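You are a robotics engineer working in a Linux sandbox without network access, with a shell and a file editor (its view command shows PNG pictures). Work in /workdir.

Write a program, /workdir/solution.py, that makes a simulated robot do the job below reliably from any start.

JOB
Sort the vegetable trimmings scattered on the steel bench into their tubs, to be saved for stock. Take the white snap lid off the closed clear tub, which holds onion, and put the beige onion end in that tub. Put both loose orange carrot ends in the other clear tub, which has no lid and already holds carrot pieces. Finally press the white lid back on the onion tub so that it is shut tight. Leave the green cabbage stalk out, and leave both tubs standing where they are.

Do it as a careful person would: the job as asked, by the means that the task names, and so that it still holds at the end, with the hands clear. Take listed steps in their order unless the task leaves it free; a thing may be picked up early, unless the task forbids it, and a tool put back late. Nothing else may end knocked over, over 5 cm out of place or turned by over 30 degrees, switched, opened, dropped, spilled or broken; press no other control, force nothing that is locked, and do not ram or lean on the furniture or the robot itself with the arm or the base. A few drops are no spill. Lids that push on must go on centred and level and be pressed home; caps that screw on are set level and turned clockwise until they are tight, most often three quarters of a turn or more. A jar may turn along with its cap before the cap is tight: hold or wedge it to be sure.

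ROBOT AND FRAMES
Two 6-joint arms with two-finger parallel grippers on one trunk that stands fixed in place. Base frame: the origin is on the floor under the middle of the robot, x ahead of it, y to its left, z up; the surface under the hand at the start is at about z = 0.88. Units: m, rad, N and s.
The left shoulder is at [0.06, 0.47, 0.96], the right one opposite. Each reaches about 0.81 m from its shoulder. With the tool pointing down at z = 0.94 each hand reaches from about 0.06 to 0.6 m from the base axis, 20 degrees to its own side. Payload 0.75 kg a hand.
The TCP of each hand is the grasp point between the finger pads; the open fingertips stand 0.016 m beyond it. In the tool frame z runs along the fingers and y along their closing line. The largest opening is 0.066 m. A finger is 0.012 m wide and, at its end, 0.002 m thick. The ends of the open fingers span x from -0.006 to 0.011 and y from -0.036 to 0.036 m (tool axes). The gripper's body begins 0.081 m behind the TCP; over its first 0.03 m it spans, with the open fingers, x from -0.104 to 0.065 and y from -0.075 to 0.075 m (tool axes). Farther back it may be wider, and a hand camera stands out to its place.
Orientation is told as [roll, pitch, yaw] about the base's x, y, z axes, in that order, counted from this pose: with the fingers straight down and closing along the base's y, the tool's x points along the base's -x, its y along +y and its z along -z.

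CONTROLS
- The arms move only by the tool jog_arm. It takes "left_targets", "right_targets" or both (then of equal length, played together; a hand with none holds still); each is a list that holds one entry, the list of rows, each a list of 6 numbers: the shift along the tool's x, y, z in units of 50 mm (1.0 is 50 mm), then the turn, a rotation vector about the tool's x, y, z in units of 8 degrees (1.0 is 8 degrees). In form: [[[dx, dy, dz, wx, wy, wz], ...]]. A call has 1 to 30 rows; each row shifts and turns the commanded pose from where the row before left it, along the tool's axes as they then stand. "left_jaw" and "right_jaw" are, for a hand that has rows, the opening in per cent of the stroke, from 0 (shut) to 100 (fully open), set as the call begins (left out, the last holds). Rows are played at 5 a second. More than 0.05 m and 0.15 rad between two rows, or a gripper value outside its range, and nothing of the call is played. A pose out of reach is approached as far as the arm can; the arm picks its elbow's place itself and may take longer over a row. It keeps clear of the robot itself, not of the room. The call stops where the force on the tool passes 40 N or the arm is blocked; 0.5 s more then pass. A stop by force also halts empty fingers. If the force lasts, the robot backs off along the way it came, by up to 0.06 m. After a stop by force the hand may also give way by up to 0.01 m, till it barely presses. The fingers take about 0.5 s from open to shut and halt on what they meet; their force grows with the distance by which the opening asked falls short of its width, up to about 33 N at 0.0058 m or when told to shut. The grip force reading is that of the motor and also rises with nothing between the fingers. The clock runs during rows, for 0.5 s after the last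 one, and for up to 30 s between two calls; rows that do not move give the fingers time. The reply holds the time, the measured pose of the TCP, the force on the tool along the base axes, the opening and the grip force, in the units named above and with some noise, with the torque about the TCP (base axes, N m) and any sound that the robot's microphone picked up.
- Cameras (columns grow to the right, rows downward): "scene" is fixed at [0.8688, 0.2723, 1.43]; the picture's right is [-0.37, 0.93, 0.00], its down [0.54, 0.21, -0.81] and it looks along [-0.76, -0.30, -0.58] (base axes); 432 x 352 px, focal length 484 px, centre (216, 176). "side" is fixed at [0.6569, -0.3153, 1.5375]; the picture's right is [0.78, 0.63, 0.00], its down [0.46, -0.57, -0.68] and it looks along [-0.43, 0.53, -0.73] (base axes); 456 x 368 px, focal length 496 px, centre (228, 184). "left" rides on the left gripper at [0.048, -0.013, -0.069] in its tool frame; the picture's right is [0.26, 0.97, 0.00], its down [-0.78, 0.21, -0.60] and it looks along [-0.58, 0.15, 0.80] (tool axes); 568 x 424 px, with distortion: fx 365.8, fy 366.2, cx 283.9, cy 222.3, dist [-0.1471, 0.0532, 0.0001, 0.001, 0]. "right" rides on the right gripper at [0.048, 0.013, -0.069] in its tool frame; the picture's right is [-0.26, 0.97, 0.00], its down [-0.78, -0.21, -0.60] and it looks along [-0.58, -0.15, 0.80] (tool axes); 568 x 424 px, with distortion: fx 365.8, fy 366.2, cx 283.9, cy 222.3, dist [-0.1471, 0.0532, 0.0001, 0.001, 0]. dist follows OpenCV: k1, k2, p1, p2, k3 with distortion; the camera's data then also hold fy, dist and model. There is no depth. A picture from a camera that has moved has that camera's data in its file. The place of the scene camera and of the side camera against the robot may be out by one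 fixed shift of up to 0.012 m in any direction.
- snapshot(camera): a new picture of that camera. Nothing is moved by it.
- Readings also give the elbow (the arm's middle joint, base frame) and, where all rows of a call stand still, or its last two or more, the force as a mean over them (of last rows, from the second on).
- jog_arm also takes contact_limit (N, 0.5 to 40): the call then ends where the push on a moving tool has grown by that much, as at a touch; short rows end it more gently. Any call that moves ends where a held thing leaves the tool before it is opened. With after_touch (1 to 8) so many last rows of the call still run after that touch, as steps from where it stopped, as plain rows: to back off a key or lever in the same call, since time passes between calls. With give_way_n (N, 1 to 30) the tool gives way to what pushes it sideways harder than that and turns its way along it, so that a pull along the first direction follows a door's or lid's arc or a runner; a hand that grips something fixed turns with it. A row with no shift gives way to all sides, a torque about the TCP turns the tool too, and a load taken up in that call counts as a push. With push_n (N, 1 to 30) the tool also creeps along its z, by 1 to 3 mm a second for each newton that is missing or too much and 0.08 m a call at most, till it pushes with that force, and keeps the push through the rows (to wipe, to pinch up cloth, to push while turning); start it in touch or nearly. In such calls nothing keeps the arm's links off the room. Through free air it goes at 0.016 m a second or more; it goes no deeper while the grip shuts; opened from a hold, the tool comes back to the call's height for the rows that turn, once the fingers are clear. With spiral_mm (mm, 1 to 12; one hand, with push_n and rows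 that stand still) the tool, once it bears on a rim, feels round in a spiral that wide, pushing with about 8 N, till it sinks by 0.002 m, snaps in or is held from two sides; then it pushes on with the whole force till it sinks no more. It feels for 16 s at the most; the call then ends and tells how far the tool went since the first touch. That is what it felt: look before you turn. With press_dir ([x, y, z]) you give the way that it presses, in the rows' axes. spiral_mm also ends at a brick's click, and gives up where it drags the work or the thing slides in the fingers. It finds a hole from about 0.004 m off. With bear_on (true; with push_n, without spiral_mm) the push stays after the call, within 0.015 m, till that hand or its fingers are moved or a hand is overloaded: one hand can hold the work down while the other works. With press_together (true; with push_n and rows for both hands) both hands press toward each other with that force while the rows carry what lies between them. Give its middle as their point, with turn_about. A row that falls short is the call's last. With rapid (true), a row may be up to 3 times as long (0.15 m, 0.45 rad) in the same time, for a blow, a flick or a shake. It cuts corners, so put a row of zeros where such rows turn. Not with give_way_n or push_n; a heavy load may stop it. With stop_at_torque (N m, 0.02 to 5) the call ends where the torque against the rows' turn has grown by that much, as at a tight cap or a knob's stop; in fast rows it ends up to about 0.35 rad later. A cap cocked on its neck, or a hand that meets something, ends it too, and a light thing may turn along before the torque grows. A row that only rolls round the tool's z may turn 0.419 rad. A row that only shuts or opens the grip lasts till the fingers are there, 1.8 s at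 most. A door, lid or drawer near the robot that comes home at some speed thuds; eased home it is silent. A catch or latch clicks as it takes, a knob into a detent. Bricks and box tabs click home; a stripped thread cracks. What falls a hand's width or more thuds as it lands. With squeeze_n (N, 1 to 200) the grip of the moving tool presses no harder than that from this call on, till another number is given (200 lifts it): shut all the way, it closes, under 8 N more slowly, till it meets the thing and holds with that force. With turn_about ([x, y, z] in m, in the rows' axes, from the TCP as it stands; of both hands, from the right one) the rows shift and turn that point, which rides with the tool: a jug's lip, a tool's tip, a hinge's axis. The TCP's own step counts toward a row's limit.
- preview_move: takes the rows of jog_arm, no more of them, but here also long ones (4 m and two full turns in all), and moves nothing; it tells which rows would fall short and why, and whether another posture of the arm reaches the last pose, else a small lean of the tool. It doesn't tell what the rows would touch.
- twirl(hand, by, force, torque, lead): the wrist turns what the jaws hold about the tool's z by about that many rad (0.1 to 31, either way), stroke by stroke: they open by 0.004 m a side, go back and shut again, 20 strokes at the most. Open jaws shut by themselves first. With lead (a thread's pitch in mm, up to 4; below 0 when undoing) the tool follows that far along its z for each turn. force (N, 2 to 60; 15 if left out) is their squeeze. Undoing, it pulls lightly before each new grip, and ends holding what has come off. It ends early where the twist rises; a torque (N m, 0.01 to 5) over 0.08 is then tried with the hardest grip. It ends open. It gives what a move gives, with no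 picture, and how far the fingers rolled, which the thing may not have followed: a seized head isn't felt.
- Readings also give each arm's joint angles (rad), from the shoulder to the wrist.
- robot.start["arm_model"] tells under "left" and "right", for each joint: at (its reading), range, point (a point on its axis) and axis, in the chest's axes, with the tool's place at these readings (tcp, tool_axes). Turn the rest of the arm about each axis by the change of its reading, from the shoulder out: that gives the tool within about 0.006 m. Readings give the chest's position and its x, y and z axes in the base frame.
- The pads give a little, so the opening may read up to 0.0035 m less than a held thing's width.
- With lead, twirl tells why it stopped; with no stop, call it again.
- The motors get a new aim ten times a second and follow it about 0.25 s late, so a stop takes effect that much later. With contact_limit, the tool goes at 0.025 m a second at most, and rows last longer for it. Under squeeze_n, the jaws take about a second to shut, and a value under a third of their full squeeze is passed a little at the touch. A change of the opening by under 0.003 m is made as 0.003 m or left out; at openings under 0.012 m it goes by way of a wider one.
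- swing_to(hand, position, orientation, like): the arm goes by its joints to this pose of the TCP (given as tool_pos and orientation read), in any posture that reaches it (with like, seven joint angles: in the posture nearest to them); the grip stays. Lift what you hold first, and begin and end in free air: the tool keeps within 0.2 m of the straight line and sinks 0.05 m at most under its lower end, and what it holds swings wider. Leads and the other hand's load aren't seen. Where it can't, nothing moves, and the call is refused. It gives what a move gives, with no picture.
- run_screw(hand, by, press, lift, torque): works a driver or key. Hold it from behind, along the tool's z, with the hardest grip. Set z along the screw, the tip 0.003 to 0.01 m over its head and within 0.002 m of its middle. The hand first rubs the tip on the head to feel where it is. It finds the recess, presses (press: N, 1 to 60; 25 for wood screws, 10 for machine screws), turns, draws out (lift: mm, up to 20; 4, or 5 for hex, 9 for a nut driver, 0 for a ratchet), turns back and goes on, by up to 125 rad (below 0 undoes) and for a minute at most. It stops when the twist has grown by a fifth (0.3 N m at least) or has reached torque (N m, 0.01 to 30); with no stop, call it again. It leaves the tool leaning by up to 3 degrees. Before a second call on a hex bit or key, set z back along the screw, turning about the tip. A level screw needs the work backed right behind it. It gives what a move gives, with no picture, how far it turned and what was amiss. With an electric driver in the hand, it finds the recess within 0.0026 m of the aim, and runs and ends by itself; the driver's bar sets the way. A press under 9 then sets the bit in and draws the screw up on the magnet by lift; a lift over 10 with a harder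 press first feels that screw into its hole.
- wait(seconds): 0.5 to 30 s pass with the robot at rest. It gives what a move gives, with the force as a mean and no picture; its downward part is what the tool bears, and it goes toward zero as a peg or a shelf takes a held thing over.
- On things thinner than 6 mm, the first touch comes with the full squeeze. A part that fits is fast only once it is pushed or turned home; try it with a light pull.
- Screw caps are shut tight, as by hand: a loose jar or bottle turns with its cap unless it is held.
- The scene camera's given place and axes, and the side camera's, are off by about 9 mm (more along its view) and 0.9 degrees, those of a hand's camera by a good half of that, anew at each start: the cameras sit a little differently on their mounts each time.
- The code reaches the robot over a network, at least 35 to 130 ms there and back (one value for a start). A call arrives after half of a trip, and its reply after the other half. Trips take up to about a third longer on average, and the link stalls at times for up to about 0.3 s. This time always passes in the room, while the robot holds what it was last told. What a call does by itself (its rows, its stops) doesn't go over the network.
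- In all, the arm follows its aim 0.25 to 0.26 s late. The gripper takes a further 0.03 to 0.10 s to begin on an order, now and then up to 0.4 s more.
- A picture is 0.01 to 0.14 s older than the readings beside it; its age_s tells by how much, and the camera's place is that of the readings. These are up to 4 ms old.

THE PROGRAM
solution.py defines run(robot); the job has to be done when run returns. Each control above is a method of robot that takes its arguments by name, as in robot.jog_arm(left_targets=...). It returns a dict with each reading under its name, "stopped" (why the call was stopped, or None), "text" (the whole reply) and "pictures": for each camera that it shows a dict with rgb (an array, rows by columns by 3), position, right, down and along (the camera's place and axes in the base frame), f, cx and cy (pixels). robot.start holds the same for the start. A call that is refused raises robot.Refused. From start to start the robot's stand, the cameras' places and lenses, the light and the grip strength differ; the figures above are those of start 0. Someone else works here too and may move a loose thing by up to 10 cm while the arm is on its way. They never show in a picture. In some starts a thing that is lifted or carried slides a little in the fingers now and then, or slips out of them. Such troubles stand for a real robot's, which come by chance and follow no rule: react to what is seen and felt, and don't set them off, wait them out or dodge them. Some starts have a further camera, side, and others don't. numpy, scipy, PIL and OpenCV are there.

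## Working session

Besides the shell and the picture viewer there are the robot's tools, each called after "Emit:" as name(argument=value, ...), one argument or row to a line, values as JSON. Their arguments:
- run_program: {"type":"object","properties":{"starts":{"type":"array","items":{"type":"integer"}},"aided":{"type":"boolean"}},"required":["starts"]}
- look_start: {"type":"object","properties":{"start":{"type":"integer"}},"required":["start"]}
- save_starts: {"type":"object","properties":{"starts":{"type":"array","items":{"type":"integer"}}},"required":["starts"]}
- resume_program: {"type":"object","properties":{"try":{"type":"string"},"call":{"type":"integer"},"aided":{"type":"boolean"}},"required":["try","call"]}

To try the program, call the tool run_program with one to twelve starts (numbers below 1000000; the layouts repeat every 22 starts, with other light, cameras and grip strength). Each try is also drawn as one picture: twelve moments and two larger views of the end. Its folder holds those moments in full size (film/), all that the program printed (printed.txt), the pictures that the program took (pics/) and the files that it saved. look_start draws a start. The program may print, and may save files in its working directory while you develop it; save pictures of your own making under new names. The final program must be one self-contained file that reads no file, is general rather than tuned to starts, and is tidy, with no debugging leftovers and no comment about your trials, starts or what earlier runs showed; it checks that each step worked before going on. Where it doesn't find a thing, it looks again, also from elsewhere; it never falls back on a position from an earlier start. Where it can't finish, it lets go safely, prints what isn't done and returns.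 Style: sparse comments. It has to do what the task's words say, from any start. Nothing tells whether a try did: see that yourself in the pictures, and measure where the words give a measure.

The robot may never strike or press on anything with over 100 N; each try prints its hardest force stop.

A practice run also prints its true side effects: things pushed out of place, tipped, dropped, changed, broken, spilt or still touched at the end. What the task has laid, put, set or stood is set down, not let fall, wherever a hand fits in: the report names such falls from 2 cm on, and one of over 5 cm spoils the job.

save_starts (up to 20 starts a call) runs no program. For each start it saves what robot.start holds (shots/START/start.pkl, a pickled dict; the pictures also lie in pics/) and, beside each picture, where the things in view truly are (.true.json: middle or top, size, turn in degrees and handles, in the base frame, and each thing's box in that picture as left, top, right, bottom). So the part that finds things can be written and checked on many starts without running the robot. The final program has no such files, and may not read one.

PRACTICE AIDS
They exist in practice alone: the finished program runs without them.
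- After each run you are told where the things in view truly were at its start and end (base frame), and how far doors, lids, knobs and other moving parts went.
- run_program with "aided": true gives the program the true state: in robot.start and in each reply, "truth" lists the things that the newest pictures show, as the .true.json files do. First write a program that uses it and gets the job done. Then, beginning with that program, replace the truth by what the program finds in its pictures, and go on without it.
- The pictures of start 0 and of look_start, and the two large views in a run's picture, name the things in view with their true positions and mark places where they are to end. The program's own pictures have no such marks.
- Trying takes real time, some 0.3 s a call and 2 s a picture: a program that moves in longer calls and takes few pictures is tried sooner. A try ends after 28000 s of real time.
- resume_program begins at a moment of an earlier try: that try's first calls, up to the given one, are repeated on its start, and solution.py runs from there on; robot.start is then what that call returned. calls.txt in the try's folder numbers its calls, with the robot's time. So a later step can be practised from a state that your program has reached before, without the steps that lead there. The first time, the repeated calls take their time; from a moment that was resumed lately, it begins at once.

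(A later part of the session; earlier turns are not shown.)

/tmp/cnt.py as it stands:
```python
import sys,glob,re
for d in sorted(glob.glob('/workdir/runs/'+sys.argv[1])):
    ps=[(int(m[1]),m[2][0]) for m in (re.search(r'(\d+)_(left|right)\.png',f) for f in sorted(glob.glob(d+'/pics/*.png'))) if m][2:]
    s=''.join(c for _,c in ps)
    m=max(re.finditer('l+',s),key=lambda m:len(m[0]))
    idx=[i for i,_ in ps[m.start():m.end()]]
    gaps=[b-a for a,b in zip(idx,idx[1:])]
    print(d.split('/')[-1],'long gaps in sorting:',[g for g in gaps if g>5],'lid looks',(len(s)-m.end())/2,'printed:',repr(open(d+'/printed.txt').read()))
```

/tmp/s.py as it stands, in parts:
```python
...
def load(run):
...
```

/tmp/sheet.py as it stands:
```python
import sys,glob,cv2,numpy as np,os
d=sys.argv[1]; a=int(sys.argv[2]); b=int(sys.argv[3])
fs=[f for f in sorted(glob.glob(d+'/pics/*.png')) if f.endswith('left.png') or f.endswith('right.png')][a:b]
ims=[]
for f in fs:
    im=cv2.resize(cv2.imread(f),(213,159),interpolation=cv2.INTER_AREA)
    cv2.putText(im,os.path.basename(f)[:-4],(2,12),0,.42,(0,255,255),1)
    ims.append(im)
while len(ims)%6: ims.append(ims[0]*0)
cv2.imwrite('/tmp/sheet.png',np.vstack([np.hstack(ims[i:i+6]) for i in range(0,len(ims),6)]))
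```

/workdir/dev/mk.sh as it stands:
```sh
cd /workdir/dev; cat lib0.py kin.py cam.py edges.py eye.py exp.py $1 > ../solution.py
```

Emit:
run_program(
  starts=[1001,4242,9999,31337,50000,77777,123456,250001,500002,654321,800003,999998],
)

```text
start 1001: the program ran to its end; ended at 327 s after 192 calls; force stops 0; side effects: none; picture: runs/050_start1001/film.png
truly, at the start (base frame, m): food tub middle [0.4, 0.03, 0.921], turned 90.0 degrees; onion end middle [0.299, 0.109, 0.89], turned 90.0 degrees; carrot end middle [0.302, 0.203, 0.889], turned 91.0 degrees; food tub middle [0.4, 0.29, 0.921], turned 90.0 degrees; carrot end middle [0.405, 0.16, 0.888], turned 91.0 degrees; food tub lid middle [0.4, 0.03, 0.961], turned 90.0 degrees; old carrot piece middle [0.387, 0.288, 0.892], turned 101.0 degrees; old carrot piece middle [0.419, 0.296, 0.893], turned 101.0 degrees; peeled onion half middle [0.374, 0.03, 0.895], turned 90.0 degrees; peeled onion half middle [0.413, 0.007, 0.895], turned 90.0 degrees; cabbage stalk middle [0.321, 0.41, 0.89], turned 90.0 degrees; fork middle [0.577, 0.255, 0.885], turned 178.0 degrees; table spoon middle [0.573, 0.3, 0.885], turned -179.0 degrees; ramekin middle [0.36, -0.11, 0.9], turned 90.0 degrees; fork middle [0.587, 0.345, 0.885], turned -177.0 degrees; table spoon middle [0.571, 0.39, 0.885], turned -177.0 degrees
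truly, at the end (base frame, m): food tub middle [0.4, 0.027, 0.921], turned 90.0 degrees; onion end middle [0.401, 0.017, 0.91], turned 104.0 degrees; carrot end middle [0.406, 0.268, 0.899], turned 73.0 degrees; food tub middle [0.4, 0.29, 0.921], turned 90.0 degrees; carrot end middle [0.405, 0.311, 0.894], turned 103.0 degrees; cabbage stalk middle [0.321, 0.41, 0.89], turned 90.0 degrees; old carrot piece middle [0.383, 0.287, 0.892], turned 106.0 degrees; old carrot piece middle [0.431, 0.293, 0.893], turned 96.0 degrees; sponge middle [0.54, 0.49, 0.896]; table spoon middle [0.571, 0.39, 0.885], turned -177.0 degrees; table spoon middle [0.573, 0.3, 0.885], turned -179.0 degrees; ramekin middle [0.36, -0.11, 0.9], turned 90.0 degrees; fork middle [0.587, 0.345, 0.885], turned -177.0 degrees; fork middle [0.577, 0.255, 0.885], turned 178.0 degrees; food tub lid middle [0.4, 0.027, 0.961], turned 92.0 degrees; dinner plate middle [0.6, -0.21, 0.892], turned 90.0 degrees

start 4242: the program ran to its end; ended at 338 s after 192 calls; force stops 0; side effects: none; picture: runs/050_start4242/film.png
truly, at the start (base frame, m): food tub middle [0.45, -0.02, 0.921], turned 90.0 degrees; onion end middle [0.349, 0.059, 0.89], turned 90.0 degrees; carrot end middle [0.352, 0.153, 0.889], turned 91.0 degrees; food tub middle [0.45, 0.24, 0.921], turned 90.0 degrees; carrot end middle [0.455, 0.11, 0.888], turned 91.0 degrees; food tub lid middle [0.45, -0.02, 0.961], turned 90.0 degrees; ramekin middle [0.41, -0.16, 0.9], turned 90.0 degrees; peeled onion half middle [0.424, -0.02, 0.895], turned 90.0 degrees; peeled onion half middle [0.463, 0.002, 0.895], turned 90.0 degrees; old carrot piece middle [0.437, 0.238, 0.892], turned 101.0 degrees; old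 carrot piece middle [0.469, 0.246, 0.893], turned 101.0 degrees; cabbage stalk middle [0.371, 0.36, 0.89], turned 90.0 degrees
truly, at the end (base frame, m): food tub middle [0.456, -0.026, 0.921], turned 89.0 degrees; onion end middle [0.475, -0.031, 0.905], turned 165.0 degrees; carrot end middle [0.446, 0.262, 0.901], turned 62.0 degrees; food tub middle [0.45, 0.24, 0.921], turned 90.0 degrees; carrot end middle [0.457, 0.225, 0.897], turned 108.0 degrees; cabbage stalk middle [0.371, 0.36, 0.89], turned 90.0 degrees; old carrot piece middle [0.43, 0.239, 0.892], turned 110.0 degrees; old carrot piece middle [0.475, 0.249, 0.893], turned 105.0 degrees; ramekin middle [0.41, -0.16, 0.9], turned 90.0 degrees; sponge middle [0.59, 0.44, 0.896]; table spoon middle [0.621, 0.34, 0.885], turned -177.0 degrees; table spoon middle [0.623, 0.25, 0.885], turned -179.0 degrees; fork middle [0.637, 0.295, 0.885], turned -177.0 degrees; food tub lid middle [0.456, -0.026, 0.961], turned 83.0 degrees; fork middle [0.627, 0.205, 0.885], turned 178.0 degrees

start 9999: the program ran to its end; ended at 335 s after 191 calls; force stops 1, the hardest at 40 N; side effects: none; picture: runs/050_start9999/film.png
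truly, at the start (base frame, m): food tub middle [0.4, 0.03, 0.921], turned 90.0 degrees; onion end middle [0.299, 0.109, 0.89], turned 90.0 degrees; carrot end middle [0.302, 0.203, 0.889], turned 91.0 degrees; food tub middle [0.4, 0.29, 0.921], turned 90.0 degrees; carrot end middle [0.405, 0.16, 0.888], turned 91.0 degrees; old carrot piece middle [0.387, 0.288, 0.892], turned 101.0 degrees; food tub lid middle [0.4, 0.03, 0.961], turned 90.0 degrees; old carrot piece middle [0.419, 0.296, 0.893], turned 101.0 degrees; cabbage stalk middle [0.321, 0.41, 0.89], turned 90.0 degrees; peeled onion half middle [0.374, 0.03, 0.895], turned 90.0 degrees; peeled onion half middle [0.413, 0.052, 0.895], turned 90.0 degrees; table spoon middle [0.573, 0.3, 0.885], turned -179.0 degrees; fork middle [0.577, 0.255, 0.885], turned 178.0 degrees; table spoon middle [0.571, 0.39, 0.885], turned -177.0 degrees; ramekin middle [0.36, -0.11, 0.9], turned 90.0 degrees; fork middle [0.587, 0.345, 0.885], turned -177.0 degrees
truly, at the end (base frame, m): food tub middle [0.404, 0.026, 0.921], turned 90.0 degrees; onion end middle [0.406, 0.016, 0.911], turned 104.0 degrees; carrot end middle [0.405, 0.268, 0.902], turned 73.0 degrees; food tub middle [0.4, 0.29, 0.921], turned 90.0 degrees; carrot end middle [0.403, 0.311, 0.894], turned 106.0 degrees; cabbage stalk middle [0.321, 0.41, 0.89], turned 90.0 degrees; old carrot piece middle [0.383, 0.287, 0.892], turned 106.0 degrees; old carrot piece middle [0.427, 0.293, 0.893], turned 88.0 degrees; table spoon middle [0.571, 0.39, 0.885], turned -177.0 degrees; sponge middle [0.54, 0.49, 0.896]; table spoon middle [0.573, 0.3, 0.885], turned -179.0 degrees; fork middle [0.587, 0.345, 0.885], turned -177.0 degrees; ramekin middle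 [0.36, -0.11, 0.9], turned 90.0 degrees; fork middle [0.577, 0.255, 0.885], turned 178.0 degrees; food tub lid middle [0.404, 0.026, 0.961], turned 91.0 degrees; peeled onion half middle [0.415, 0.05, 0.895], turned 90.0 degrees

start 31337: the program ran to its end; ended at 383 s after 221 calls; force stops 0; side effects: none; picture: runs/050_start31337/film.png
truly, at the start (base frame, m): food tub middle [0.45, -0.02, 0.921], turned 90.0 degrees; onion end middle [0.349, 0.059, 0.89], turned 90.0 degrees; carrot end middle [0.352, 0.153, 0.889], turned 91.0 degrees; food tub middle [0.45, 0.24, 0.921], turned 90.0 degrees; carrot end middle [0.455, 0.11, 0.888], turned 91.0 degrees; food tub lid middle [0.45, -0.02, 0.961], turned 90.0 degrees; old carrot piece middle [0.437, 0.238, 0.892], turned 101.0 degrees; ramekin middle [0.41, -0.16, 0.9], turned 90.0 degrees; peeled onion half middle [0.424, -0.02, 0.895], turned 90.0 degrees; old carrot piece middle [0.469, 0.246, 0.893], turned 101.0 degrees; cabbage stalk middle [0.371, 0.36, 0.89], turned 90.0 degrees; table spoon middle [0.623, 0.25, 0.885], turned -179.0 degrees; fork middle [0.627, 0.205, 0.885], turned 178.0 degrees; table spoon middle [0.621, 0.34, 0.885], turned -177.0 degrees; fork middle [0.637, 0.295, 0.885], turned -177.0 degrees
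truly, at the end (base frame, m): food tub middle [0.456, -0.03, 0.921], turned 90.0 degrees; onion end middle [0.456, -0.037, 0.91], turned 133.0 degrees; carrot end middle [0.456, 0.219, 0.9], turned 82.0 degrees; food tub middle [0.45, 0.241, 0.921], turned 90.0 degrees; carrot end middle [0.452, 0.262, 0.894], turned 108.0 degrees; cabbage stalk middle [0.371, 0.36, 0.89], turned 90.0 degrees; old carrot piece middle [0.433, 0.236, 0.892], turned 109.0 degrees; old carrot piece middle [0.479, 0.243, 0.893], turned 100.0 degrees; ramekin middle [0.41, -0.16, 0.9], turned 90.0 degrees; sponge middle [0.59, 0.44, 0.896]; table spoon middle [0.621, 0.34, 0.885], turned -177.0 degrees; table spoon middle [0.623, 0.25, 0.885], turned -179.0 degrees; fork middle [0.637, 0.295, 0.885], turned -177.0 degrees; food tub lid middle [0.456, -0.03, 0.961], turned 82.0 degrees; fork middle [0.627, 0.205, 0.885], turned 178.0 degrees

start 50000: the program ran to its end; ended at 347 s after 200 calls; force stops 0; side effects: none; picture: runs/050_start50000/film.png
truly, at the start (base frame, m): food tub middle [0.4, -0.02, 0.921], turned 90.0 degrees; onion end middle [0.299, 0.059, 0.89], turned 90.0 degrees; carrot end middle [0.302, 0.153, 0.889], turned 91.0 degrees; food tub middle [0.4, 0.24, 0.921], turned 90.0 degrees; carrot end middle [0.405, 0.11, 0.888], turned 91.0 degrees; food tub lid middle [0.4, -0.02, 0.961], turned 90.0 degrees; peeled onion half middle [0.374, -0.02, 0.895], turned 90.0 degrees; old carrot piece middle [0.387, 0.238, 0.892], turned 101.0 degrees; ramekin middle [0.36, -0.16, 0.9], turned 90.0 degrees; peeled onion half middle [0.413, -0.043, 0.895], turned 90.0 degrees; old carrot piece middle [0.419, 0.246, 0.893], turned 101.0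 degrees; peeled onion half middle [0.413, 0.002, 0.895], turned 90.0 degrees; cabbage stalk middle [0.321, 0.36, 0.89], turned 90.0 degrees; table spoon middle [0.573, 0.25, 0.885], turned -179.0 degrees; fork middle [0.577, 0.205, 0.885], turned 178.0 degrees; table spoon middle [0.571, 0.34, 0.885], turned -177.0 degrees
truly, at the end (base frame, m): food tub middle [0.398, -0.026, 0.921], turned 90.0 degrees; onion end middle [0.401, -0.033, 0.91], turned 146.0 degrees; carrot end middle [0.409, 0.24, 0.921], turned 77.0 degrees; food tub middle [0.402, 0.24, 0.921], turned 90.0 degrees; carrot end middle [0.401, 0.262, 0.898], turned 109.0 degrees; cabbage stalk middle [0.321, 0.36, 0.89], turned 90.0 degrees; old carrot piece middle [0.388, 0.238, 0.892], turned 104.0 degrees; old carrot piece middle [0.419, 0.247, 0.893], turned 90.0 degrees; ramekin middle [0.36, -0.16, 0.9], turned 90.0 degrees; sponge middle [0.54, 0.44, 0.896]; table spoon middle [0.571, 0.34, 0.885], turned -177.0 degrees; table spoon middle [0.573, 0.25, 0.885], turned -179.0 degrees; fork middle [0.587, 0.295, 0.885], turned -177.0 degrees; food tub lid middle [0.398, -0.026, 0.961], turned 93.0 degrees; dinner plate middle [0.6, -0.26, 0.892], turned 90.0 degrees; fork middle [0.577, 0.205, 0.885], turned 178.0 degrees

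start 77777: the program ran to its end; ended at 323 s after 190 calls; force stops 0; side effects: none; picture: runs/050_start77777/film.png
truly, at the start (base frame, m): food tub middle [0.4, -0.02, 0.921], turned 90.0 degrees; onion end middle [0.299, 0.059, 0.89], turned 90.0 degrees; carrot end middle [0.302, 0.153, 0.889], turned 91.0 degrees; food tub middle [0.4, 0.24, 0.921], turned 90.0 degrees; carrot end middle [0.405, 0.11, 0.888], turned 91.0 degrees; food tub lid middle [0.4, -0.02, 0.961], turned 90.0 degrees; old carrot piece middle [0.387, 0.238, 0.892], turned 101.0 degrees; peeled onion half middle [0.374, -0.02, 0.895], turned 90.0 degrees; ramekin middle [0.36, -0.16, 0.9], turned 90.0 degrees; old carrot piece middle [0.419, 0.246, 0.893], turned 101.0 degrees; peeled onion half middle [0.413, -0.043, 0.895], turned 90.0 degrees; peeled onion half middle [0.413, 0.002, 0.895], turned 90.0 degrees; cabbage stalk middle [0.321, 0.36, 0.89], turned 90.0 degrees; table spoon middle [0.573, 0.25, 0.885], turned -179.0 degrees; fork middle [0.577, 0.205, 0.885], turned 178.0 degrees; table spoon middle [0.571, 0.34, 0.885], turned -177.0 degrees
truly, at the end (base frame, m): food tub middle [0.403, -0.026, 0.921], turned 89.0 degrees; onion end middle [0.409, -0.035, 0.911], turned 142.0 degrees; carrot end middle [0.407, 0.235, 0.917], turned 85.0 degrees; food tub middle [0.4, 0.24, 0.921], turned 90.0 degrees; carrot end middle [0.397, 0.263, 0.896], turned 117.0 degrees; cabbage stalk middle [0.321, 0.36, 0.89], turned 90.0 degrees; old carrot piece middle [0.383, 0.236, 0.892], turned 110.0 degrees; old carrot piece middle [0.416, 0.244, 0.894], turned 88.0 degrees; sponge middle [0.54, 0.44, 0.896]; ramekin middle [0.36, -0.16, 0.9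], turned 90.0 degrees; table spoon middle [0.571, 0.34, 0.885], turned -177.0 degrees; table spoon middle [0.573, 0.25, 0.885], turned -179.0 degrees; fork middle [0.587, 0.295, 0.885], turned -177.0 degrees; fork middle [0.577, 0.205, 0.885], turned 178.0 degrees; dinner plate middle [0.6, -0.26, 0.892], turned 90.0 degrees; food tub lid middle [0.403, -0.026, 0.961], turned 95.0 degrees

start 123456: the program ran to its end; ended at 336 s after 192 calls; force stops 0; side effects: none; picture: runs/050_start123456/film.png
truly, at the start (base frame, m): food tub middle [0.4, 0.03, 0.921], turned 90.0 degrees; onion end middle [0.299, 0.109, 0.89], turned 90.0 degrees; carrot end middle [0.302, 0.203, 0.889], turned 91.0 degrees; food tub middle [0.4, 0.29, 0.921], turned 90.0 degrees; carrot end middle [0.405, 0.16, 0.888], turned 91.0 degrees; old carrot piece middle [0.387, 0.288, 0.892], turned 101.0 degrees; old carrot piece middle [0.419, 0.296, 0.893], turned 101.0 degrees; cabbage stalk middle [0.321, 0.41, 0.89], turned 90.0 degrees; food tub lid middle [0.4, 0.03, 0.961], turned 90.0 degrees; peeled onion half middle [0.413, 0.052, 0.895], turned 90.0 degrees; table spoon middle [0.573, 0.3, 0.885], turned -179.0 degrees; peeled onion half middle [0.374, 0.03, 0.895], turned 90.0 degrees; fork middle [0.577, 0.255, 0.885], turned 178.0 degrees; table spoon middle [0.571, 0.39, 0.885], turned -177.0 degrees; fork middle [0.587, 0.345, 0.885], turned -177.0 degrees; sponge middle [0.54, 0.49, 0.896]
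truly, at the end (base frame, m): food tub middle [0.396, 0.025, 0.921], turned 90.0 degrees; onion end middle [0.397, 0.019, 0.91], turned 140.0 degrees; carrot end middle [0.406, 0.269, 0.904], turned 72.0 degrees; food tub middle [0.4, 0.29, 0.921], turned 90.0 degrees; carrot end middle [0.407, 0.312, 0.894], turned 95.0 degrees; cabbage stalk middle [0.321, 0.41, 0.89], turned 90.0 degrees; old carrot piece middle [0.384, 0.287, 0.892], turned 102.0 degrees; old carrot piece middle [0.428, 0.292, 0.893], turned 82.0 degrees; table spoon middle [0.571, 0.39, 0.885], turned -177.0 degrees; table spoon middle [0.573, 0.3, 0.885], turned -179.0 degrees; ramekin middle [0.36, -0.11, 0.9], turned 90.0 degrees; fork middle [0.587, 0.345, 0.885], turned -177.0 degrees; fork middle [0.577, 0.255, 0.885], turned 178.0 degrees; food tub lid middle [0.396, 0.025, 0.961], turned 88.0 degrees; dinner plate middle [0.6, -0.21, 0.892], turned 90.0 degrees; peeled onion half middle [0.41, 0.048, 0.895], turned 90.0 degrees

start 250001: the program ran to its end; ended at 322 s after 183 calls; force stops 0; side effects: none; picture: runs/050_start250001/film.png
truly, at the start (base frame, m): food tub middle [0.45, -0.02, 0.921], turned 90.0 degrees; onion end middle [0.349, 0.059, 0.89], turned 90.0 degrees; carrot end middle [0.352, 0.153, 0.889], turned 91.0 degrees; food tub middle [0.45, 0.24, 0.921], turned 90.0 degrees; carrot end middle [0.455, 0.11, 0.888], turned 91.0 degrees; food tub lid middle [0.45, -0.02, 0.961], turned 90.0 degrees; peeled onion half middle [0.424, -0.02, 0.895], turned 90.0 degrees; ramekin middle [0.41, -0.16, 0.9], turned 90.0 degrees; peeled onion half middle [0.463, -0.043, 0.895], turned 90.0 degrees; peeled onion half middle [0.463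, 0.002, 0.895], turned 90.0 degrees; old carrot piece middle [0.437, 0.238, 0.892], turned 101.0 degrees; old carrot piece middle [0.469, 0.246, 0.893], turned 101.0 degrees; cabbage stalk middle [0.371, 0.36, 0.89], turned 90.0 degrees; table spoon middle [0.623, 0.25, 0.885], turned -179.0 degrees; fork middle [0.627, 0.205, 0.885], turned 178.0 degrees
truly, at the end (base frame, m): food tub middle [0.448, -0.025, 0.921], turned 89.0 degrees; onion end middle [0.449, -0.033, 0.911], turned 123.0 degrees; carrot end middle [0.455, 0.225, 0.907], turned 75.0 degrees; food tub middle [0.449, 0.241, 0.921], turned 90.0 degrees; carrot end middle [0.45, 0.264, 0.895], turned 121.0 degrees; cabbage stalk middle [0.371, 0.36, 0.89], turned 90.0 degrees; old carrot piece middle [0.432, 0.237, 0.892], turned 105.0 degrees; old carrot piece middle [0.475, 0.241, 0.893], turned 88.0 degrees; ramekin middle [0.41, -0.16, 0.9], turned 90.0 degrees; table spoon middle [0.621, 0.34, 0.885], turned -177.0 degrees; table spoon middle [0.623, 0.25, 0.885], turned -179.0 degrees; fork middle [0.637, 0.295, 0.885], turned -177.0 degrees; food tub lid middle [0.448, -0.025, 0.961], turned 93.0 degrees; fork middle [0.627, 0.205, 0.885], turned 178.0 degrees; dinner plate middle [0.65, -0.26, 0.892], turned 90.0 degrees

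start 500002: the program ran to its end; ended at 345 s after 201 calls; force stops 0; side effects: none; picture: runs/050_start500002/film.png
truly, at the start (base frame, m): food tub middle [0.4, 0.03, 0.921], turned 90.0 degrees; onion end middle [0.299, 0.109, 0.89], turned 90.0 degrees; carrot end middle [0.302, 0.203, 0.889], turned 91.0 degrees; food tub middle [0.4, 0.29, 0.921], turned 90.0 degrees; carrot end middle [0.405, 0.16, 0.888], turned 91.0 degrees; food tub lid middle [0.4, 0.03, 0.961], turned 90.0 degrees; old carrot piece middle [0.387, 0.288, 0.892], turned 101.0 degrees; old carrot piece middle [0.419, 0.296, 0.893], turned 101.0 degrees; peeled onion half middle [0.374, 0.03, 0.895], turned 90.0 degrees; peeled onion half middle [0.413, 0.052, 0.895], turned 90.0 degrees; cabbage stalk middle [0.321, 0.41, 0.89], turned 90.0 degrees; peeled onion half middle [0.413, 0.007, 0.895], turned 90.0 degrees; table spoon middle [0.573, 0.3, 0.885], turned -179.0 degrees; fork middle [0.577, 0.255, 0.885], turned 178.0 degrees; ramekin middle [0.36, -0.11, 0.9], turned 90.0 degrees; fork middle [0.587, 0.345, 0.885], turned -177.0 degrees
truly, at the end (base frame, m): food tub middle [0.395, 0.018, 0.921], turned 88.0 degrees; onion end middle [0.389, -0.005, 0.91], turned 118.0 degrees; carrot end middle [0.403, 0.278, 0.911], turned 91.0 degrees; food tub middle [0.4, 0.291, 0.921], turned 90.0 degrees; carrot end middle [0.398, 0.316, 0.896], turned 140.0 degrees; cabbage stalk middle [0.321, 0.41, 0.89], turned 90.0 degrees; old carrot piece middle [0.386, 0.288, 0.892], turned 101.0 degrees; old carrot piece middle [0.417, 0.297, 0.893], turned 94.0 degrees; table spoon middle [0.573, 0.3, 0.885], turned -179.0 degrees; ramekin middle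 [0.36, -0.11, 0.9], turned 90.0 degrees; fork middle [0.587, 0.345, 0.885], turned -177.0 degrees; fork middle [0.577, 0.255, 0.885], turned 178.0 degrees; food tub lid middle [0.395, 0.018, 0.961], turned 92.0 degrees; dinner plate middle [0.6, -0.21, 0.892], turned 90.0 degrees; peeled onion half middle [0.409, 0.04, 0.895], turned 88.0 degrees; peeled onion half middle [0.369, 0.02, 0.895], turned 89.0 degrees

start 654321: the program ran to its end; ended at 345 s after 207 calls; force stops 0; side effects: none; picture: runs/050_start654321/film.png
truly, at the start (base frame, m): food tub middle [0.4, -0.02, 0.921], turned 90.0 degrees; onion end middle [0.299, 0.059, 0.89], turned 90.0 degrees; carrot end middle [0.302, 0.153, 0.889], turned 91.0 degrees; food tub middle [0.4, 0.24, 0.921], turned 90.0 degrees; carrot end middle [0.405, 0.11, 0.888], turned 91.0 degrees; food tub lid middle [0.4, -0.02, 0.961], turned 90.0 degrees; ramekin middle [0.36, -0.16, 0.9], turned 90.0 degrees; peeled onion half middle [0.374, -0.02, 0.895], turned 90.0 degrees; peeled onion half middle [0.413, -0.043, 0.895], turned 90.0 degrees; old carrot piece middle [0.387, 0.238, 0.892], turned 101.0 degrees; peeled onion half middle [0.413, 0.002, 0.895], turned 90.0 degrees; old carrot piece middle [0.419, 0.246, 0.893], turned 101.0 degrees; cabbage stalk middle [0.321, 0.36, 0.89], turned 90.0 degrees; table spoon middle [0.573, 0.25, 0.885], turned -179.0 degrees; fork middle [0.577, 0.205, 0.885], turned 178.0 degrees; fork middle [0.587, 0.295, 0.885], turned -177.0 degrees
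truly, at the end (base frame, m): food tub middle [0.402, -0.023, 0.921], turned 89.0 degrees; onion end middle [0.402, -0.029, 0.911], turned 128.0 degrees; carrot end middle [0.404, 0.217, 0.907], turned 81.0 degrees; food tub middle [0.4, 0.241, 0.921], turned 90.0 degrees; carrot end middle [0.398, 0.265, 0.897], turned 123.0 degrees; cabbage stalk middle [0.321, 0.36, 0.89], turned 90.0 degrees; old carrot piece middle [0.386, 0.238, 0.892], turned 103.0 degrees; old carrot piece middle [0.416, 0.247, 0.893], turned 92.0 degrees; ramekin middle [0.36, -0.16, 0.9], turned 90.0 degrees; table spoon middle [0.571, 0.34, 0.885], turned -177.0 degrees; table spoon middle [0.573, 0.25, 0.885], turned -179.0 degrees; fork middle [0.587, 0.295, 0.885], turned -177.0 degrees; fork middle [0.577, 0.205, 0.885], turned 178.0 degrees; dinner plate middle [0.6, -0.26, 0.892], turned 90.0 degrees; food tub lid middle [0.402, -0.023, 0.961], turned 88.0 degrees; peeled onion half middle [0.41, -0.044, 0.895], turned 101.0 degrees

start 800003: the program ran to its end; ended at 332 s after 201 calls; force stops 0; side effects: none; picture: runs/050_start800003/film.png
truly, at the start (base frame, m): food tub middle [0.4, 0.03, 0.921], turned 90.0 degrees; onion end middle [0.299, 0.109, 0.89], turned 90.0 degrees; carrot end middle [0.302, 0.203, 0.889], turned 91.0 degrees; food tub middle [0.4, 0.29, 0.921], turned 90.0 degrees; carrot end middle [0.405, 0.16, 0.888], turned 91.0 degrees; food tub lid middle [0.4, 0.03, 0.961], turned 90.0 degrees; old carrot piece middle [0.387, 0.288, 0.892], turned 101.0 degrees; old carrot piece middle [0.419, 0.296, 0.893], turned 101.0 degrees; peeled onion half middle [0.374, 0.03, 0.895], turned 90.0 degrees; cabbage stalk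 middle [0.321, 0.41, 0.89], turned 90.0 degrees; table spoon middle [0.573, 0.3, 0.885], turned -179.0 degrees; fork middle [0.577, 0.255, 0.885], turned 178.0 degrees; table spoon middle [0.571, 0.39, 0.885], turned -177.0 degrees; ramekin middle [0.36, -0.11, 0.9], turned 90.0 degrees; fork middle [0.587, 0.345, 0.885], turned -177.0 degrees
truly, at the end (base frame, m): food tub middle [0.401, 0.025, 0.921], turned 90.0 degrees; onion end middle [0.394, 0.004, 0.908], turned 106.0 degrees; carrot end middle [0.407, 0.293, 0.914], turned 90.0 degrees; food tub middle [0.4, 0.29, 0.921], turned 90.0 degrees; carrot end middle [0.401, 0.31, 0.894], turned 91.0 degrees; cabbage stalk middle [0.321, 0.41, 0.89], turned 90.0 degrees; old carrot piece middle [0.378, 0.286, 0.892], turned 107.0 degrees; old carrot piece middle [0.425, 0.294, 0.893], turned 85.0 degrees; sponge middle [0.54, 0.49, 0.896]; table spoon middle [0.571, 0.39, 0.885], turned -177.0 degrees; table spoon middle [0.573, 0.3, 0.885], turned -179.0 degrees; ramekin middle [0.36, -0.11, 0.9], turned 90.0 degrees; fork middle [0.587, 0.345, 0.885], turned -177.0 degrees; fork middle [0.577, 0.255, 0.885], turned 178.0 degrees; food tub lid middle [0.401, 0.025, 0.961], turned 92.0 degrees; dinner plate middle [0.6, -0.21, 0.892], turned 90.0 degrees

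start 999998: the program ran to its end; ended at 312 s after 185 calls; force stops 0; side effects: none; picture: runs/050_start999998/film.png
truly, at the start (base frame, m): food tub middle [0.4, -0.02, 0.921], turned 90.0 degrees; onion end middle [0.299, 0.059, 0.89], turned 90.0 degrees; carrot end middle [0.302, 0.153, 0.889], turned 91.0 degrees; food tub middle [0.4, 0.24, 0.921], turned 90.0 degrees; carrot end middle [0.405, 0.11, 0.888], turned 91.0 degrees; food tub lid middle [0.4, -0.02, 0.961], turned 90.0 degrees; peeled onion half middle [0.374, -0.02, 0.895], turned 90.0 degrees; ramekin middle [0.36, -0.16, 0.9], turned 90.0 degrees; peeled onion half middle [0.413, 0.002, 0.895], turned 90.0 degrees; old carrot piece middle [0.387, 0.238, 0.892], turned 101.0 degrees; old carrot piece middle [0.419, 0.246, 0.893], turned 101.0 degrees; cabbage stalk middle [0.321, 0.36, 0.89], turned 90.0 degrees; fork middle [0.577, 0.205, 0.885], turned 178.0 degrees; table spoon middle [0.573, 0.25, 0.885], turned -179.0 degrees
truly, at the end (base frame, m): food tub middle [0.4, -0.025, 0.921], turned 89.0 degrees; onion end middle [0.399, -0.034, 0.911], turned 128.0 degrees; carrot end middle [0.408, 0.237, 0.915], turned 98.0 degrees; food tub middle [0.399, 0.241, 0.921], turned 90.0 degrees; carrot end middle [0.396, 0.263, 0.894], turned 116.0 degrees; cabbage stalk middle [0.321, 0.36, 0.89], turned 90.0 degrees; old carrot piece middle [0.381, 0.236, 0.892], turned 110.0 degrees; old carrot piece middle [0.422, 0.244, 0.893], turned 88.0 degrees; ramekin middle [0.36, -0.16, 0.9], turned 90.0 degrees; table spoon middle [0.571, 0.34, 0.885], turned -177.0 degrees; table spoon middle [0.573, 0.25, 0.885], turned -179.0 degrees; fork middle [0.587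, 0.295, 0.885], turned -177.0 degrees; fork middle [0.577, 0.205, 0.885], turned 178.0 degrees; food tub lid middle [0.4, -0.025, 0.961], turned 87.0 degrees; dinner plate middle [0.6, -0.26, 0.892], turned 90.0 degrees; peeled onion half middle [0.412, -0.047, 0.895], turned 91.0 degrees
```

```bash
cd /workdir && python3 /tmp/cnt.py '050*'; grep -n -i -E 'stop|force' runs/050_start9999/calls.txt; echo; python3 - <<'E'
def L(d):
    r=[l.split() for l in open('/workdir/runs/'+d+'/calls.txt')]
    t=[float(x[1]) for x in r]
    return [(x[0],round(b-a,1),x[3][0]) for x,a,b in zip(r,[0]+t,t)]
for d in('050_start9999','050_start123456'):
    print(d,' '.join(f'{n}:{dt}' if k=='j' else '|' for n,dt,k in L(d)[30:]));print()
E
python3 /tmp/sheet.py runs/050_start31337 12 66
```

```text
050_start1001 long gaps in sorting: [22, 9, 8, 8, 8, 9, 7] lid looks 3.0 printed: ''
050_start123456 long gaps in sorting: [22, 9, 8, 8, 8, 9, 7] lid looks 3.0 printed: ''
050_start250001 long gaps in sorting: [22, 9, 8, 9, 8, 9, 7] lid looks 3.0 printed: ''
050_start31337 long gaps in sorting: [22, 9, 7, 9, 8, 9, 7] lid looks 5.0 printed: ''
050_start4242 long gaps in sorting: [22, 9, 7, 9, 8, 8, 8] lid looks 3.0 printed: ''
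050_start50000 long gaps in sorting: [21, 9, 7, 8, 8, 8, 8] lid looks 3.0 printed: ''
050_start500002 long gaps in sorting: [21, 9, 8, 9, 8, 9, 7] lid looks 3.0 printed: ''
050_start654321 long gaps in sorting: [21, 9, 7, 9, 7, 8, 8] lid looks 3.0 printed: ''
050_start77777 long gaps in sorting: [22, 9, 8, 9, 8, 8, 8] lid looks 3.0 printed: ''
050_start800003 long gaps in sorting: [21, 9, 8, 9, 8, 8, 8] lid looks 3.0 printed: ''
050_start9999 long gaps in sorting: [22, 9, 9, 8, 8, 8, 8] lid looks 3.0 printed: ''
050_start999998 long gaps in sorting: [22, 9, 7, 8, 8, 8, 8] lid looks 3.0 printed: ''

050_start9999 31:2.6 32:2.7 | 34:2.4 | 36:2.3 | 38:2.6 39:2.2 40:1.5 | | 43:2.2 44:1.3 45:1.2 46:1.4 47:1.3 48:3.2 49:1.5 | | 52:3.2 53:1.6 54:1.0 55:1.3 56:1.2 57:1.3 58:1.2 59:1.3 60:1.2 61:2.0 62:1.5 63:2.0 64:2.1 65:2.2 66:3.5 67:3.8 | 69:1.8 | 71:2.2 | 73:3.8 | 75:2.1 76:1.5 77:1.4 78:3.8 79:2.5 80:6.1 | 82:1.7 83:1.4 84:1.9 85:1.4 86:1.6 87:2.8 | 89:2.9 | 91:2.1 | 93:2.4 | 95:3.5 | 97:3.0 | 99:1.6 100:1.2 101:1.3 102:4.0 103:2.5 104:6.0 | 106:1.8 107:1.4 108:1.5 109:1.4 110:1.8 111:2.9 | 113:2.8 | 115:2.1 | 117:2.4 | 119:3.6 | 121:2.6 | 123:2.2 124:1.2 125:1.5 126:4.2 127:2.5 128:6.1 | 130:1.6 131:1.4 132:1.7 133:1.2 134:1.9 135:2.8 | 137:3.1 | 139:2.1 | 141:2.5 | 143:3.3 | 145:3.8 | 147:2.7 | 149:2.0 150:2.6 151:2.1 152:1.4 153:1.1 154:2.2 155:2.9 156:2.5 | 158:3.4 | 160:3.4 161:2.9 162:1.9 163:1.3 164:1.2 165:1.6 166:1.3 167:2.8 168:1.5 169:1.2 170:2.2 171:2.7 172:1.3 | 174:3.5 | 176:4.2 177:1.0 178:1.7 179:1.0 180:1.0 181:1.1 182:1.0 183:1.3 184:1.2 185:1.2 186:1.5 | 188:3.9 | 190:1.7 191:3.7

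050_start123456 31:2.5 32:2.7 | 34:2.4 | 36:2.4 | 38:2.7 39:2.2 40:1.5 | | 43:2.2 44:1.2 45:1.2 46:1.5 47:1.2 48:3.1 49:1.6 | | 52:3.2 53:1.4 54:1.0 55:1.3 56:1.2 57:1.2 58:1.3 59:1.2 60:1.3 61:2.0 62:1.4 63:2.1 64:2.0 65:2.2 66:3.5 67:3.8 | 69:1.5 | 71:2.1 | 73:3.9 | 75:2.1 76:1.5 77:1.4 78:4.0 79:2.4 80:6.7 | 82:1.7 83:1.4 84:2.1 85:1.2 86:2.7 87:2.6 | 89:2.5 | 91:2.0 | 93:2.5 | 95:3.5 | 97:2.2 | 99:3.2 | 101:1.6 102:1.2 103:1.5 104:3.8 105:2.4 106:6.2 | 108:1.9 109:1.4 110:1.4 111:1.4 112:2.7 113:2.7 | 115:2.6 | 117:2.0 | 119:2.4 | 121:3.4 | 123:2.8 | 125:1.8 126:1.2 127:1.5 128:3.8 129:2.4 130:6.1 | 132:1.9 133:1.4 134:1.6 135:1.3 136:2.2 137:2.7 | 139:3.0 | 141:2.1 | 143:2.5 | 145:3.2 | 147:3.6 | 149:1.8 | 151:2.0 152:1.9 153:2.0 154:1.5 155:1.0 156:2.3 157:2.8 158:2.5 | 160:3.8 | 162:3.4 163:2.6 164:1.8 165:1.3 166:1.2 167:1.8 168:1.5 169:3.8 170:1.2 171:1.4 172:2.2 173:2.6 174:1.7 | 176:4.0 | 178:3.9 179:1.0 180:1.6 181:1.1 182:1.0 183:1.0 184:1.1 185:1.4 186:1.2 187:1.3 | 189:4.0 | 191:1.6 192:3.2
```

View /tmp/sheet.png

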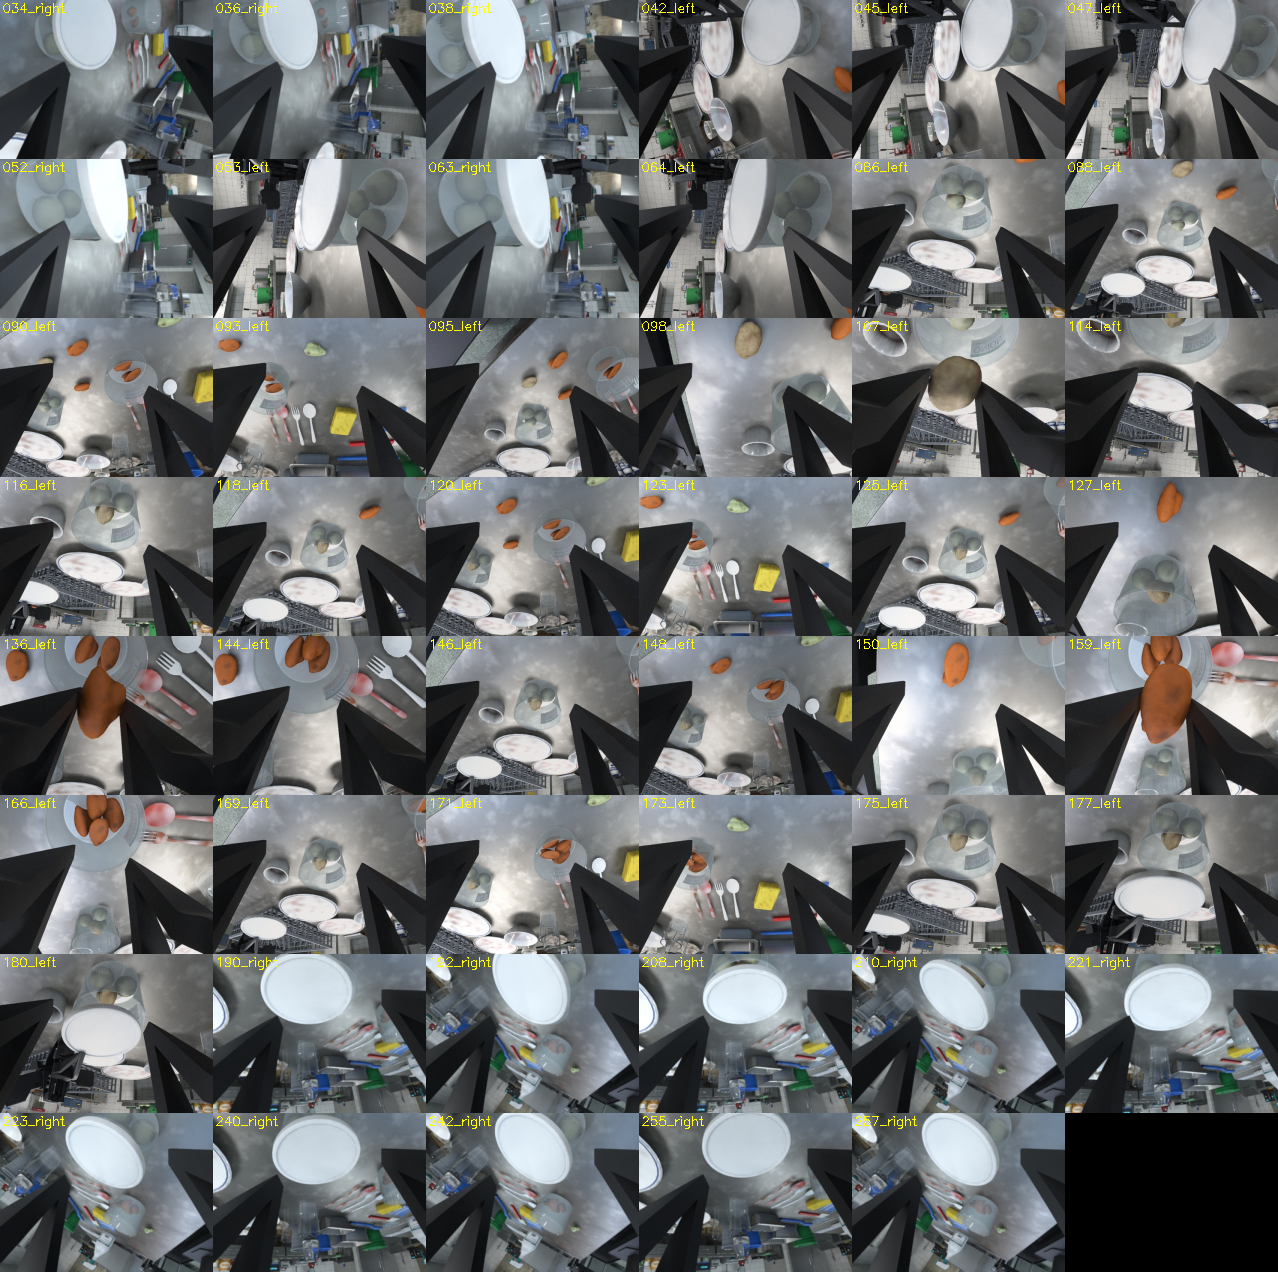

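View /workdir/runs/050_start9999/film.png

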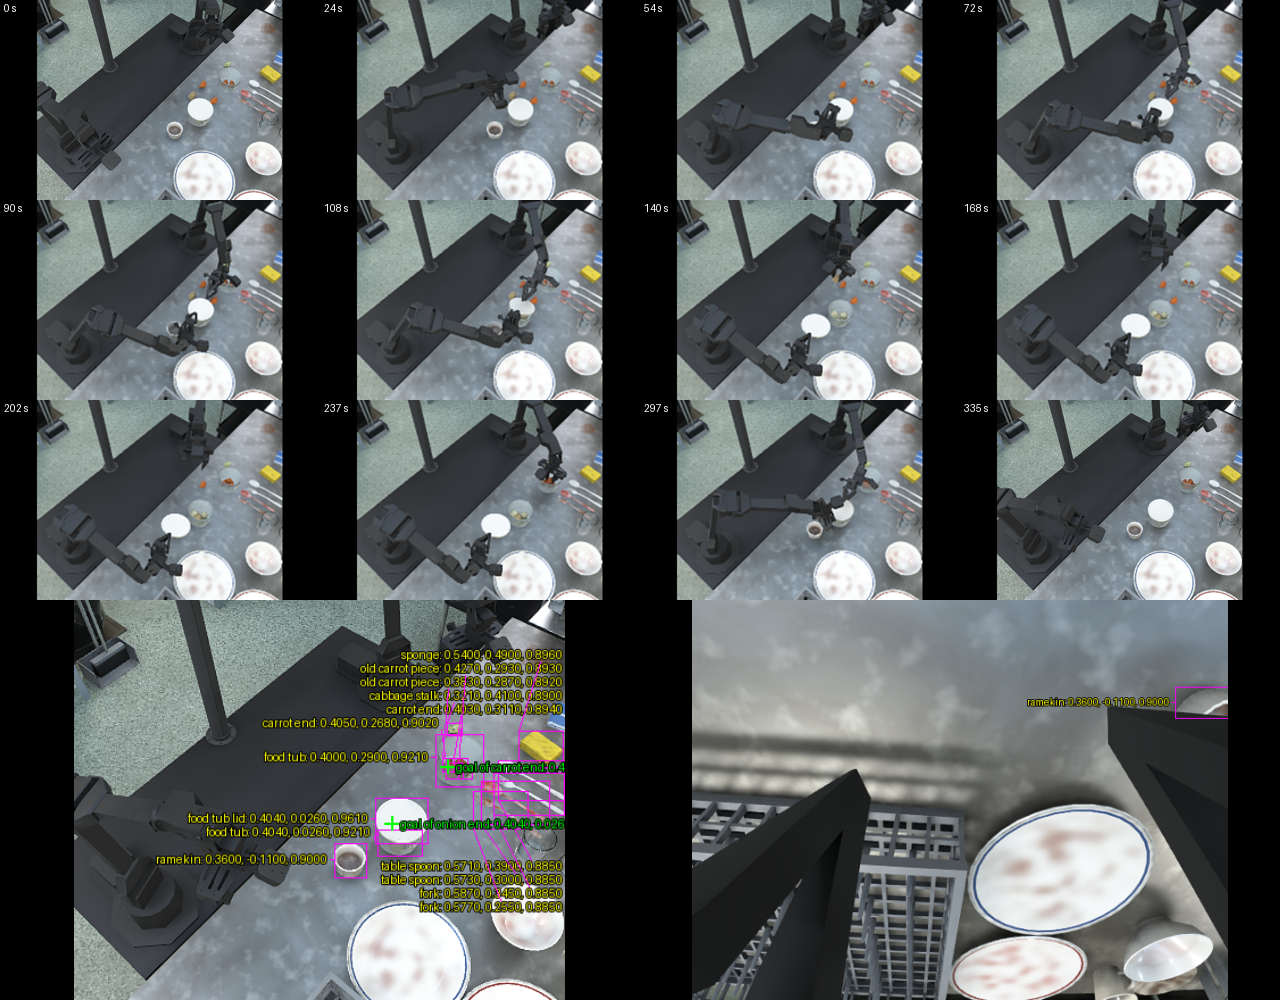

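```bash
cd /workdir && cat src/mk.sh && sh src/mk.sh && python3 -m py_compile solution.py && cat /tmp/tr.py | head -30
```

```text
cd /workdir/src; cat [a-w]_*.py $1 z_dev.py > ../solution.py
import sys,re,glob
run=glob.glob(f'/workdir/runs/{sys.argv[1]}')[0]; a=int(sys.argv[2]) if len(sys.argv)>2 else 0; b=int(sys.argv[3]) if len(sys.argv)>3 else 9999
full=len(sys.argv)>4
n=0; last={}
for l in open(run+'/trace.txt'):
    l=l.rstrip()
    m=re.match(r'#(\d+) (\S+) (.*)',l)
    if m:
        n=int(m[1]); fn=[x for x in m[2].split('<') if x not in('play','<genexpr>','<dictcomp>','genexpr>','','do','run','call')]
        rest=m[3]
        if ' n=' not in rest:
            T=re.findall(r'([a-z ]+)=(\[[^\]]*\]/\d+)',rest); ch=[]
            for k,v in T:
                if (k,v) not in last: ch.append(k.strip()+v.replace(' ','').replace('0.','.'))
                last[(k,v)]=1
            l=f"#{n} {rest.split()[0]} pic "+' '.join(ch)
        else:
            if not full and not re.search(r"t=[\d.]+ +\S",rest): continue
            l=f"#{n} {'<'.join(fn[:2])} "+rest.replace(', ',',').replace('0.','.') if False else f"#{n} {'<'.join(fn[:2])} "+rest.replace(', ',',')
    else: l='   '+re.sub(r'\s+',' ',l).replace('array','').replace('np.float64','').replace('np.True_','T').replace('np.False_','F').replace(', ',',').replace('( ','(').replace('[ ','[')
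    if a<=n<=b: print(l[:260])
```

Emit:
run_program(
  starts=[9999],
  aided=true,
)

```text
start 9999: the program ran to its end; ended at 344 s after 201 calls; force stops 0; side effects: none; picture: runs/051_start9999/film.png
truly, at the start (base frame, m): food tub middle [0.4, 0.03, 0.921], turned 90.0 degrees; onion end middle [0.299, 0.109, 0.89], turned 90.0 degrees; carrot end middle [0.302, 0.203, 0.889], turned 91.0 degrees; food tub middle [0.4, 0.29, 0.921], turned 90.0 degrees; carrot end middle [0.405, 0.16, 0.888], turned 91.0 degrees; old carrot piece middle [0.387, 0.288, 0.892], turned 101.0 degrees; food tub lid middle [0.4, 0.03, 0.961], turned 90.0 degrees; old carrot piece middle [0.419, 0.296, 0.893], turned 101.0 degrees; cabbage stalk middle [0.321, 0.41, 0.89], turned 90.0 degrees; peeled onion half middle [0.374, 0.03, 0.895], turned 90.0 degrees; peeled onion half middle [0.413, 0.052, 0.895], turned 90.0 degrees; table spoon middle [0.573, 0.3, 0.885], turned -179.0 degrees; fork middle [0.577, 0.255, 0.885], turned 178.0 degrees; table spoon middle [0.571, 0.39, 0.885], turned -177.0 degrees; ramekin middle [0.36, -0.11, 0.9], turned 90.0 degrees; fork middle [0.587, 0.345, 0.885], turned -177.0 degrees
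truly, at the end (base frame, m): food tub middle [0.402, 0.028, 0.921], turned 90.0 degrees; onion end middle [0.396, 0.007, 0.908], turned 99.0 degrees; carrot end middle [0.407, 0.268, 0.9], turned 77.0 degrees; food tub middle [0.4, 0.29, 0.921], turned 90.0 degrees; carrot end middle [0.402, 0.311, 0.894], turned 106.0 degrees; cabbage stalk middle [0.321, 0.41, 0.89], turned 90.0 degrees; old carrot piece middle [0.382, 0.286, 0.892], turned 112.0 degrees; old carrot piece middle [0.43, 0.293, 0.893], turned 97.0 degrees; sponge middle [0.54, 0.49, 0.896]; table spoon middle [0.571, 0.39, 0.885], turned -177.0 degrees; table spoon middle [0.573, 0.3, 0.885], turned -179.0 degrees; fork middle [0.587, 0.345, 0.885], turned -177.0 degrees; ramekin middle [0.36, -0.11, 0.9], turned 90.0 degrees; fork middle [0.577, 0.255, 0.885], turned 178.0 degrees; food tub lid middle [0.402, 0.028, 0.961], turned 92.0 degrees; peeled onion half middle [0.415, 0.051, 0.895], turned 90.0 degrees
```

```bash
cd /workdir && cp /tmp/final_c.py solution.py && python3 - <<'E'
import pickle,numpy as np,re
log=pickle.load(open('/workdir/runs/051_start9999/log.pkl','rb'))
print(type(log),len(log)); e=log[5] if isinstance(log,list) else None
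print(type(e), [type(x) for x in e] if isinstance(e,(tuple,list)) else list(e)[:30])
E
grep -n -E '^#(8[0-9]|9[0-9]|10[0-2]) ' runs/051_start9999/trace.txt | cut -c1-230 | head -8; grep -i -E 'stop|contact' runs/051_start9999/trace.txt | cut -c1-300
```

```text
<class 'list'> 202
<class 'tuple'> [<class 'str'>, <class 'dict'>, <class 'dict'>]
124:#80 move<pick<sort<do left n=9 p=[0.3062, 0.1287, 1.0254] F=[0.2, -0.8, -9.7] w=0.0328 t=143.0  
126:#81 travel<hover_over<put<sort left n=8 p=[0.4021, 0.0372, 1.0464] F=[-17.5, 19.7, -10.9] w=0.0328 t=149.2  
127:#82 hover_over<put<sort<do left tub=[0.403, 0.027, 0.921]/0 onion end=[0.4, 0.033, 1.04]/4 carrot end=[0.302, 0.203, 0.889]/15 tub=[0.4, 0.29, 0.921]/0 carrot end=[0.405, 0.16, 0.888]/24 tub lid=[0.399, -0.161, 1.052]/15
129:#83 move<put<sort<do left n=3 p=[0.4065, 0.0301, 1.0053] F=[3.4, -3.1, 6.3] w=0.0328 t=151.1  
130:#84 move<put<sort<do left n=4 p=[0.4074, 0.0205, 0.9655] F=[3.7, -3.6, 6.4] w=0.0328 t=152.5  
131:#85 move<put<sort<do left n=6 p=[0.4116, 0.0137, 0.9406] F=[2.3, -2.5, 5.9] w=0.0328 t=154.3  
132:#86 move<put<sort<do left n=2 p=[0.4124, 0.0109, 0.9325] F=[3.4, -2.5, 6.7] w=0.0328 t=155.4  
134:#87 put<sort<do<run scene tub=[0.403, 0.027, 0.921]/0 onion end=[0.411, 0.007, 0.926]/5 carrot end=[0.302, 0.203, 0.889]/15 tub=[0.4, 0.29, 0.921]/0 carrot end=[0.405, 0.16, 0.888]/24 tub lid=[0.399, -0.161, 1.052]/15
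```

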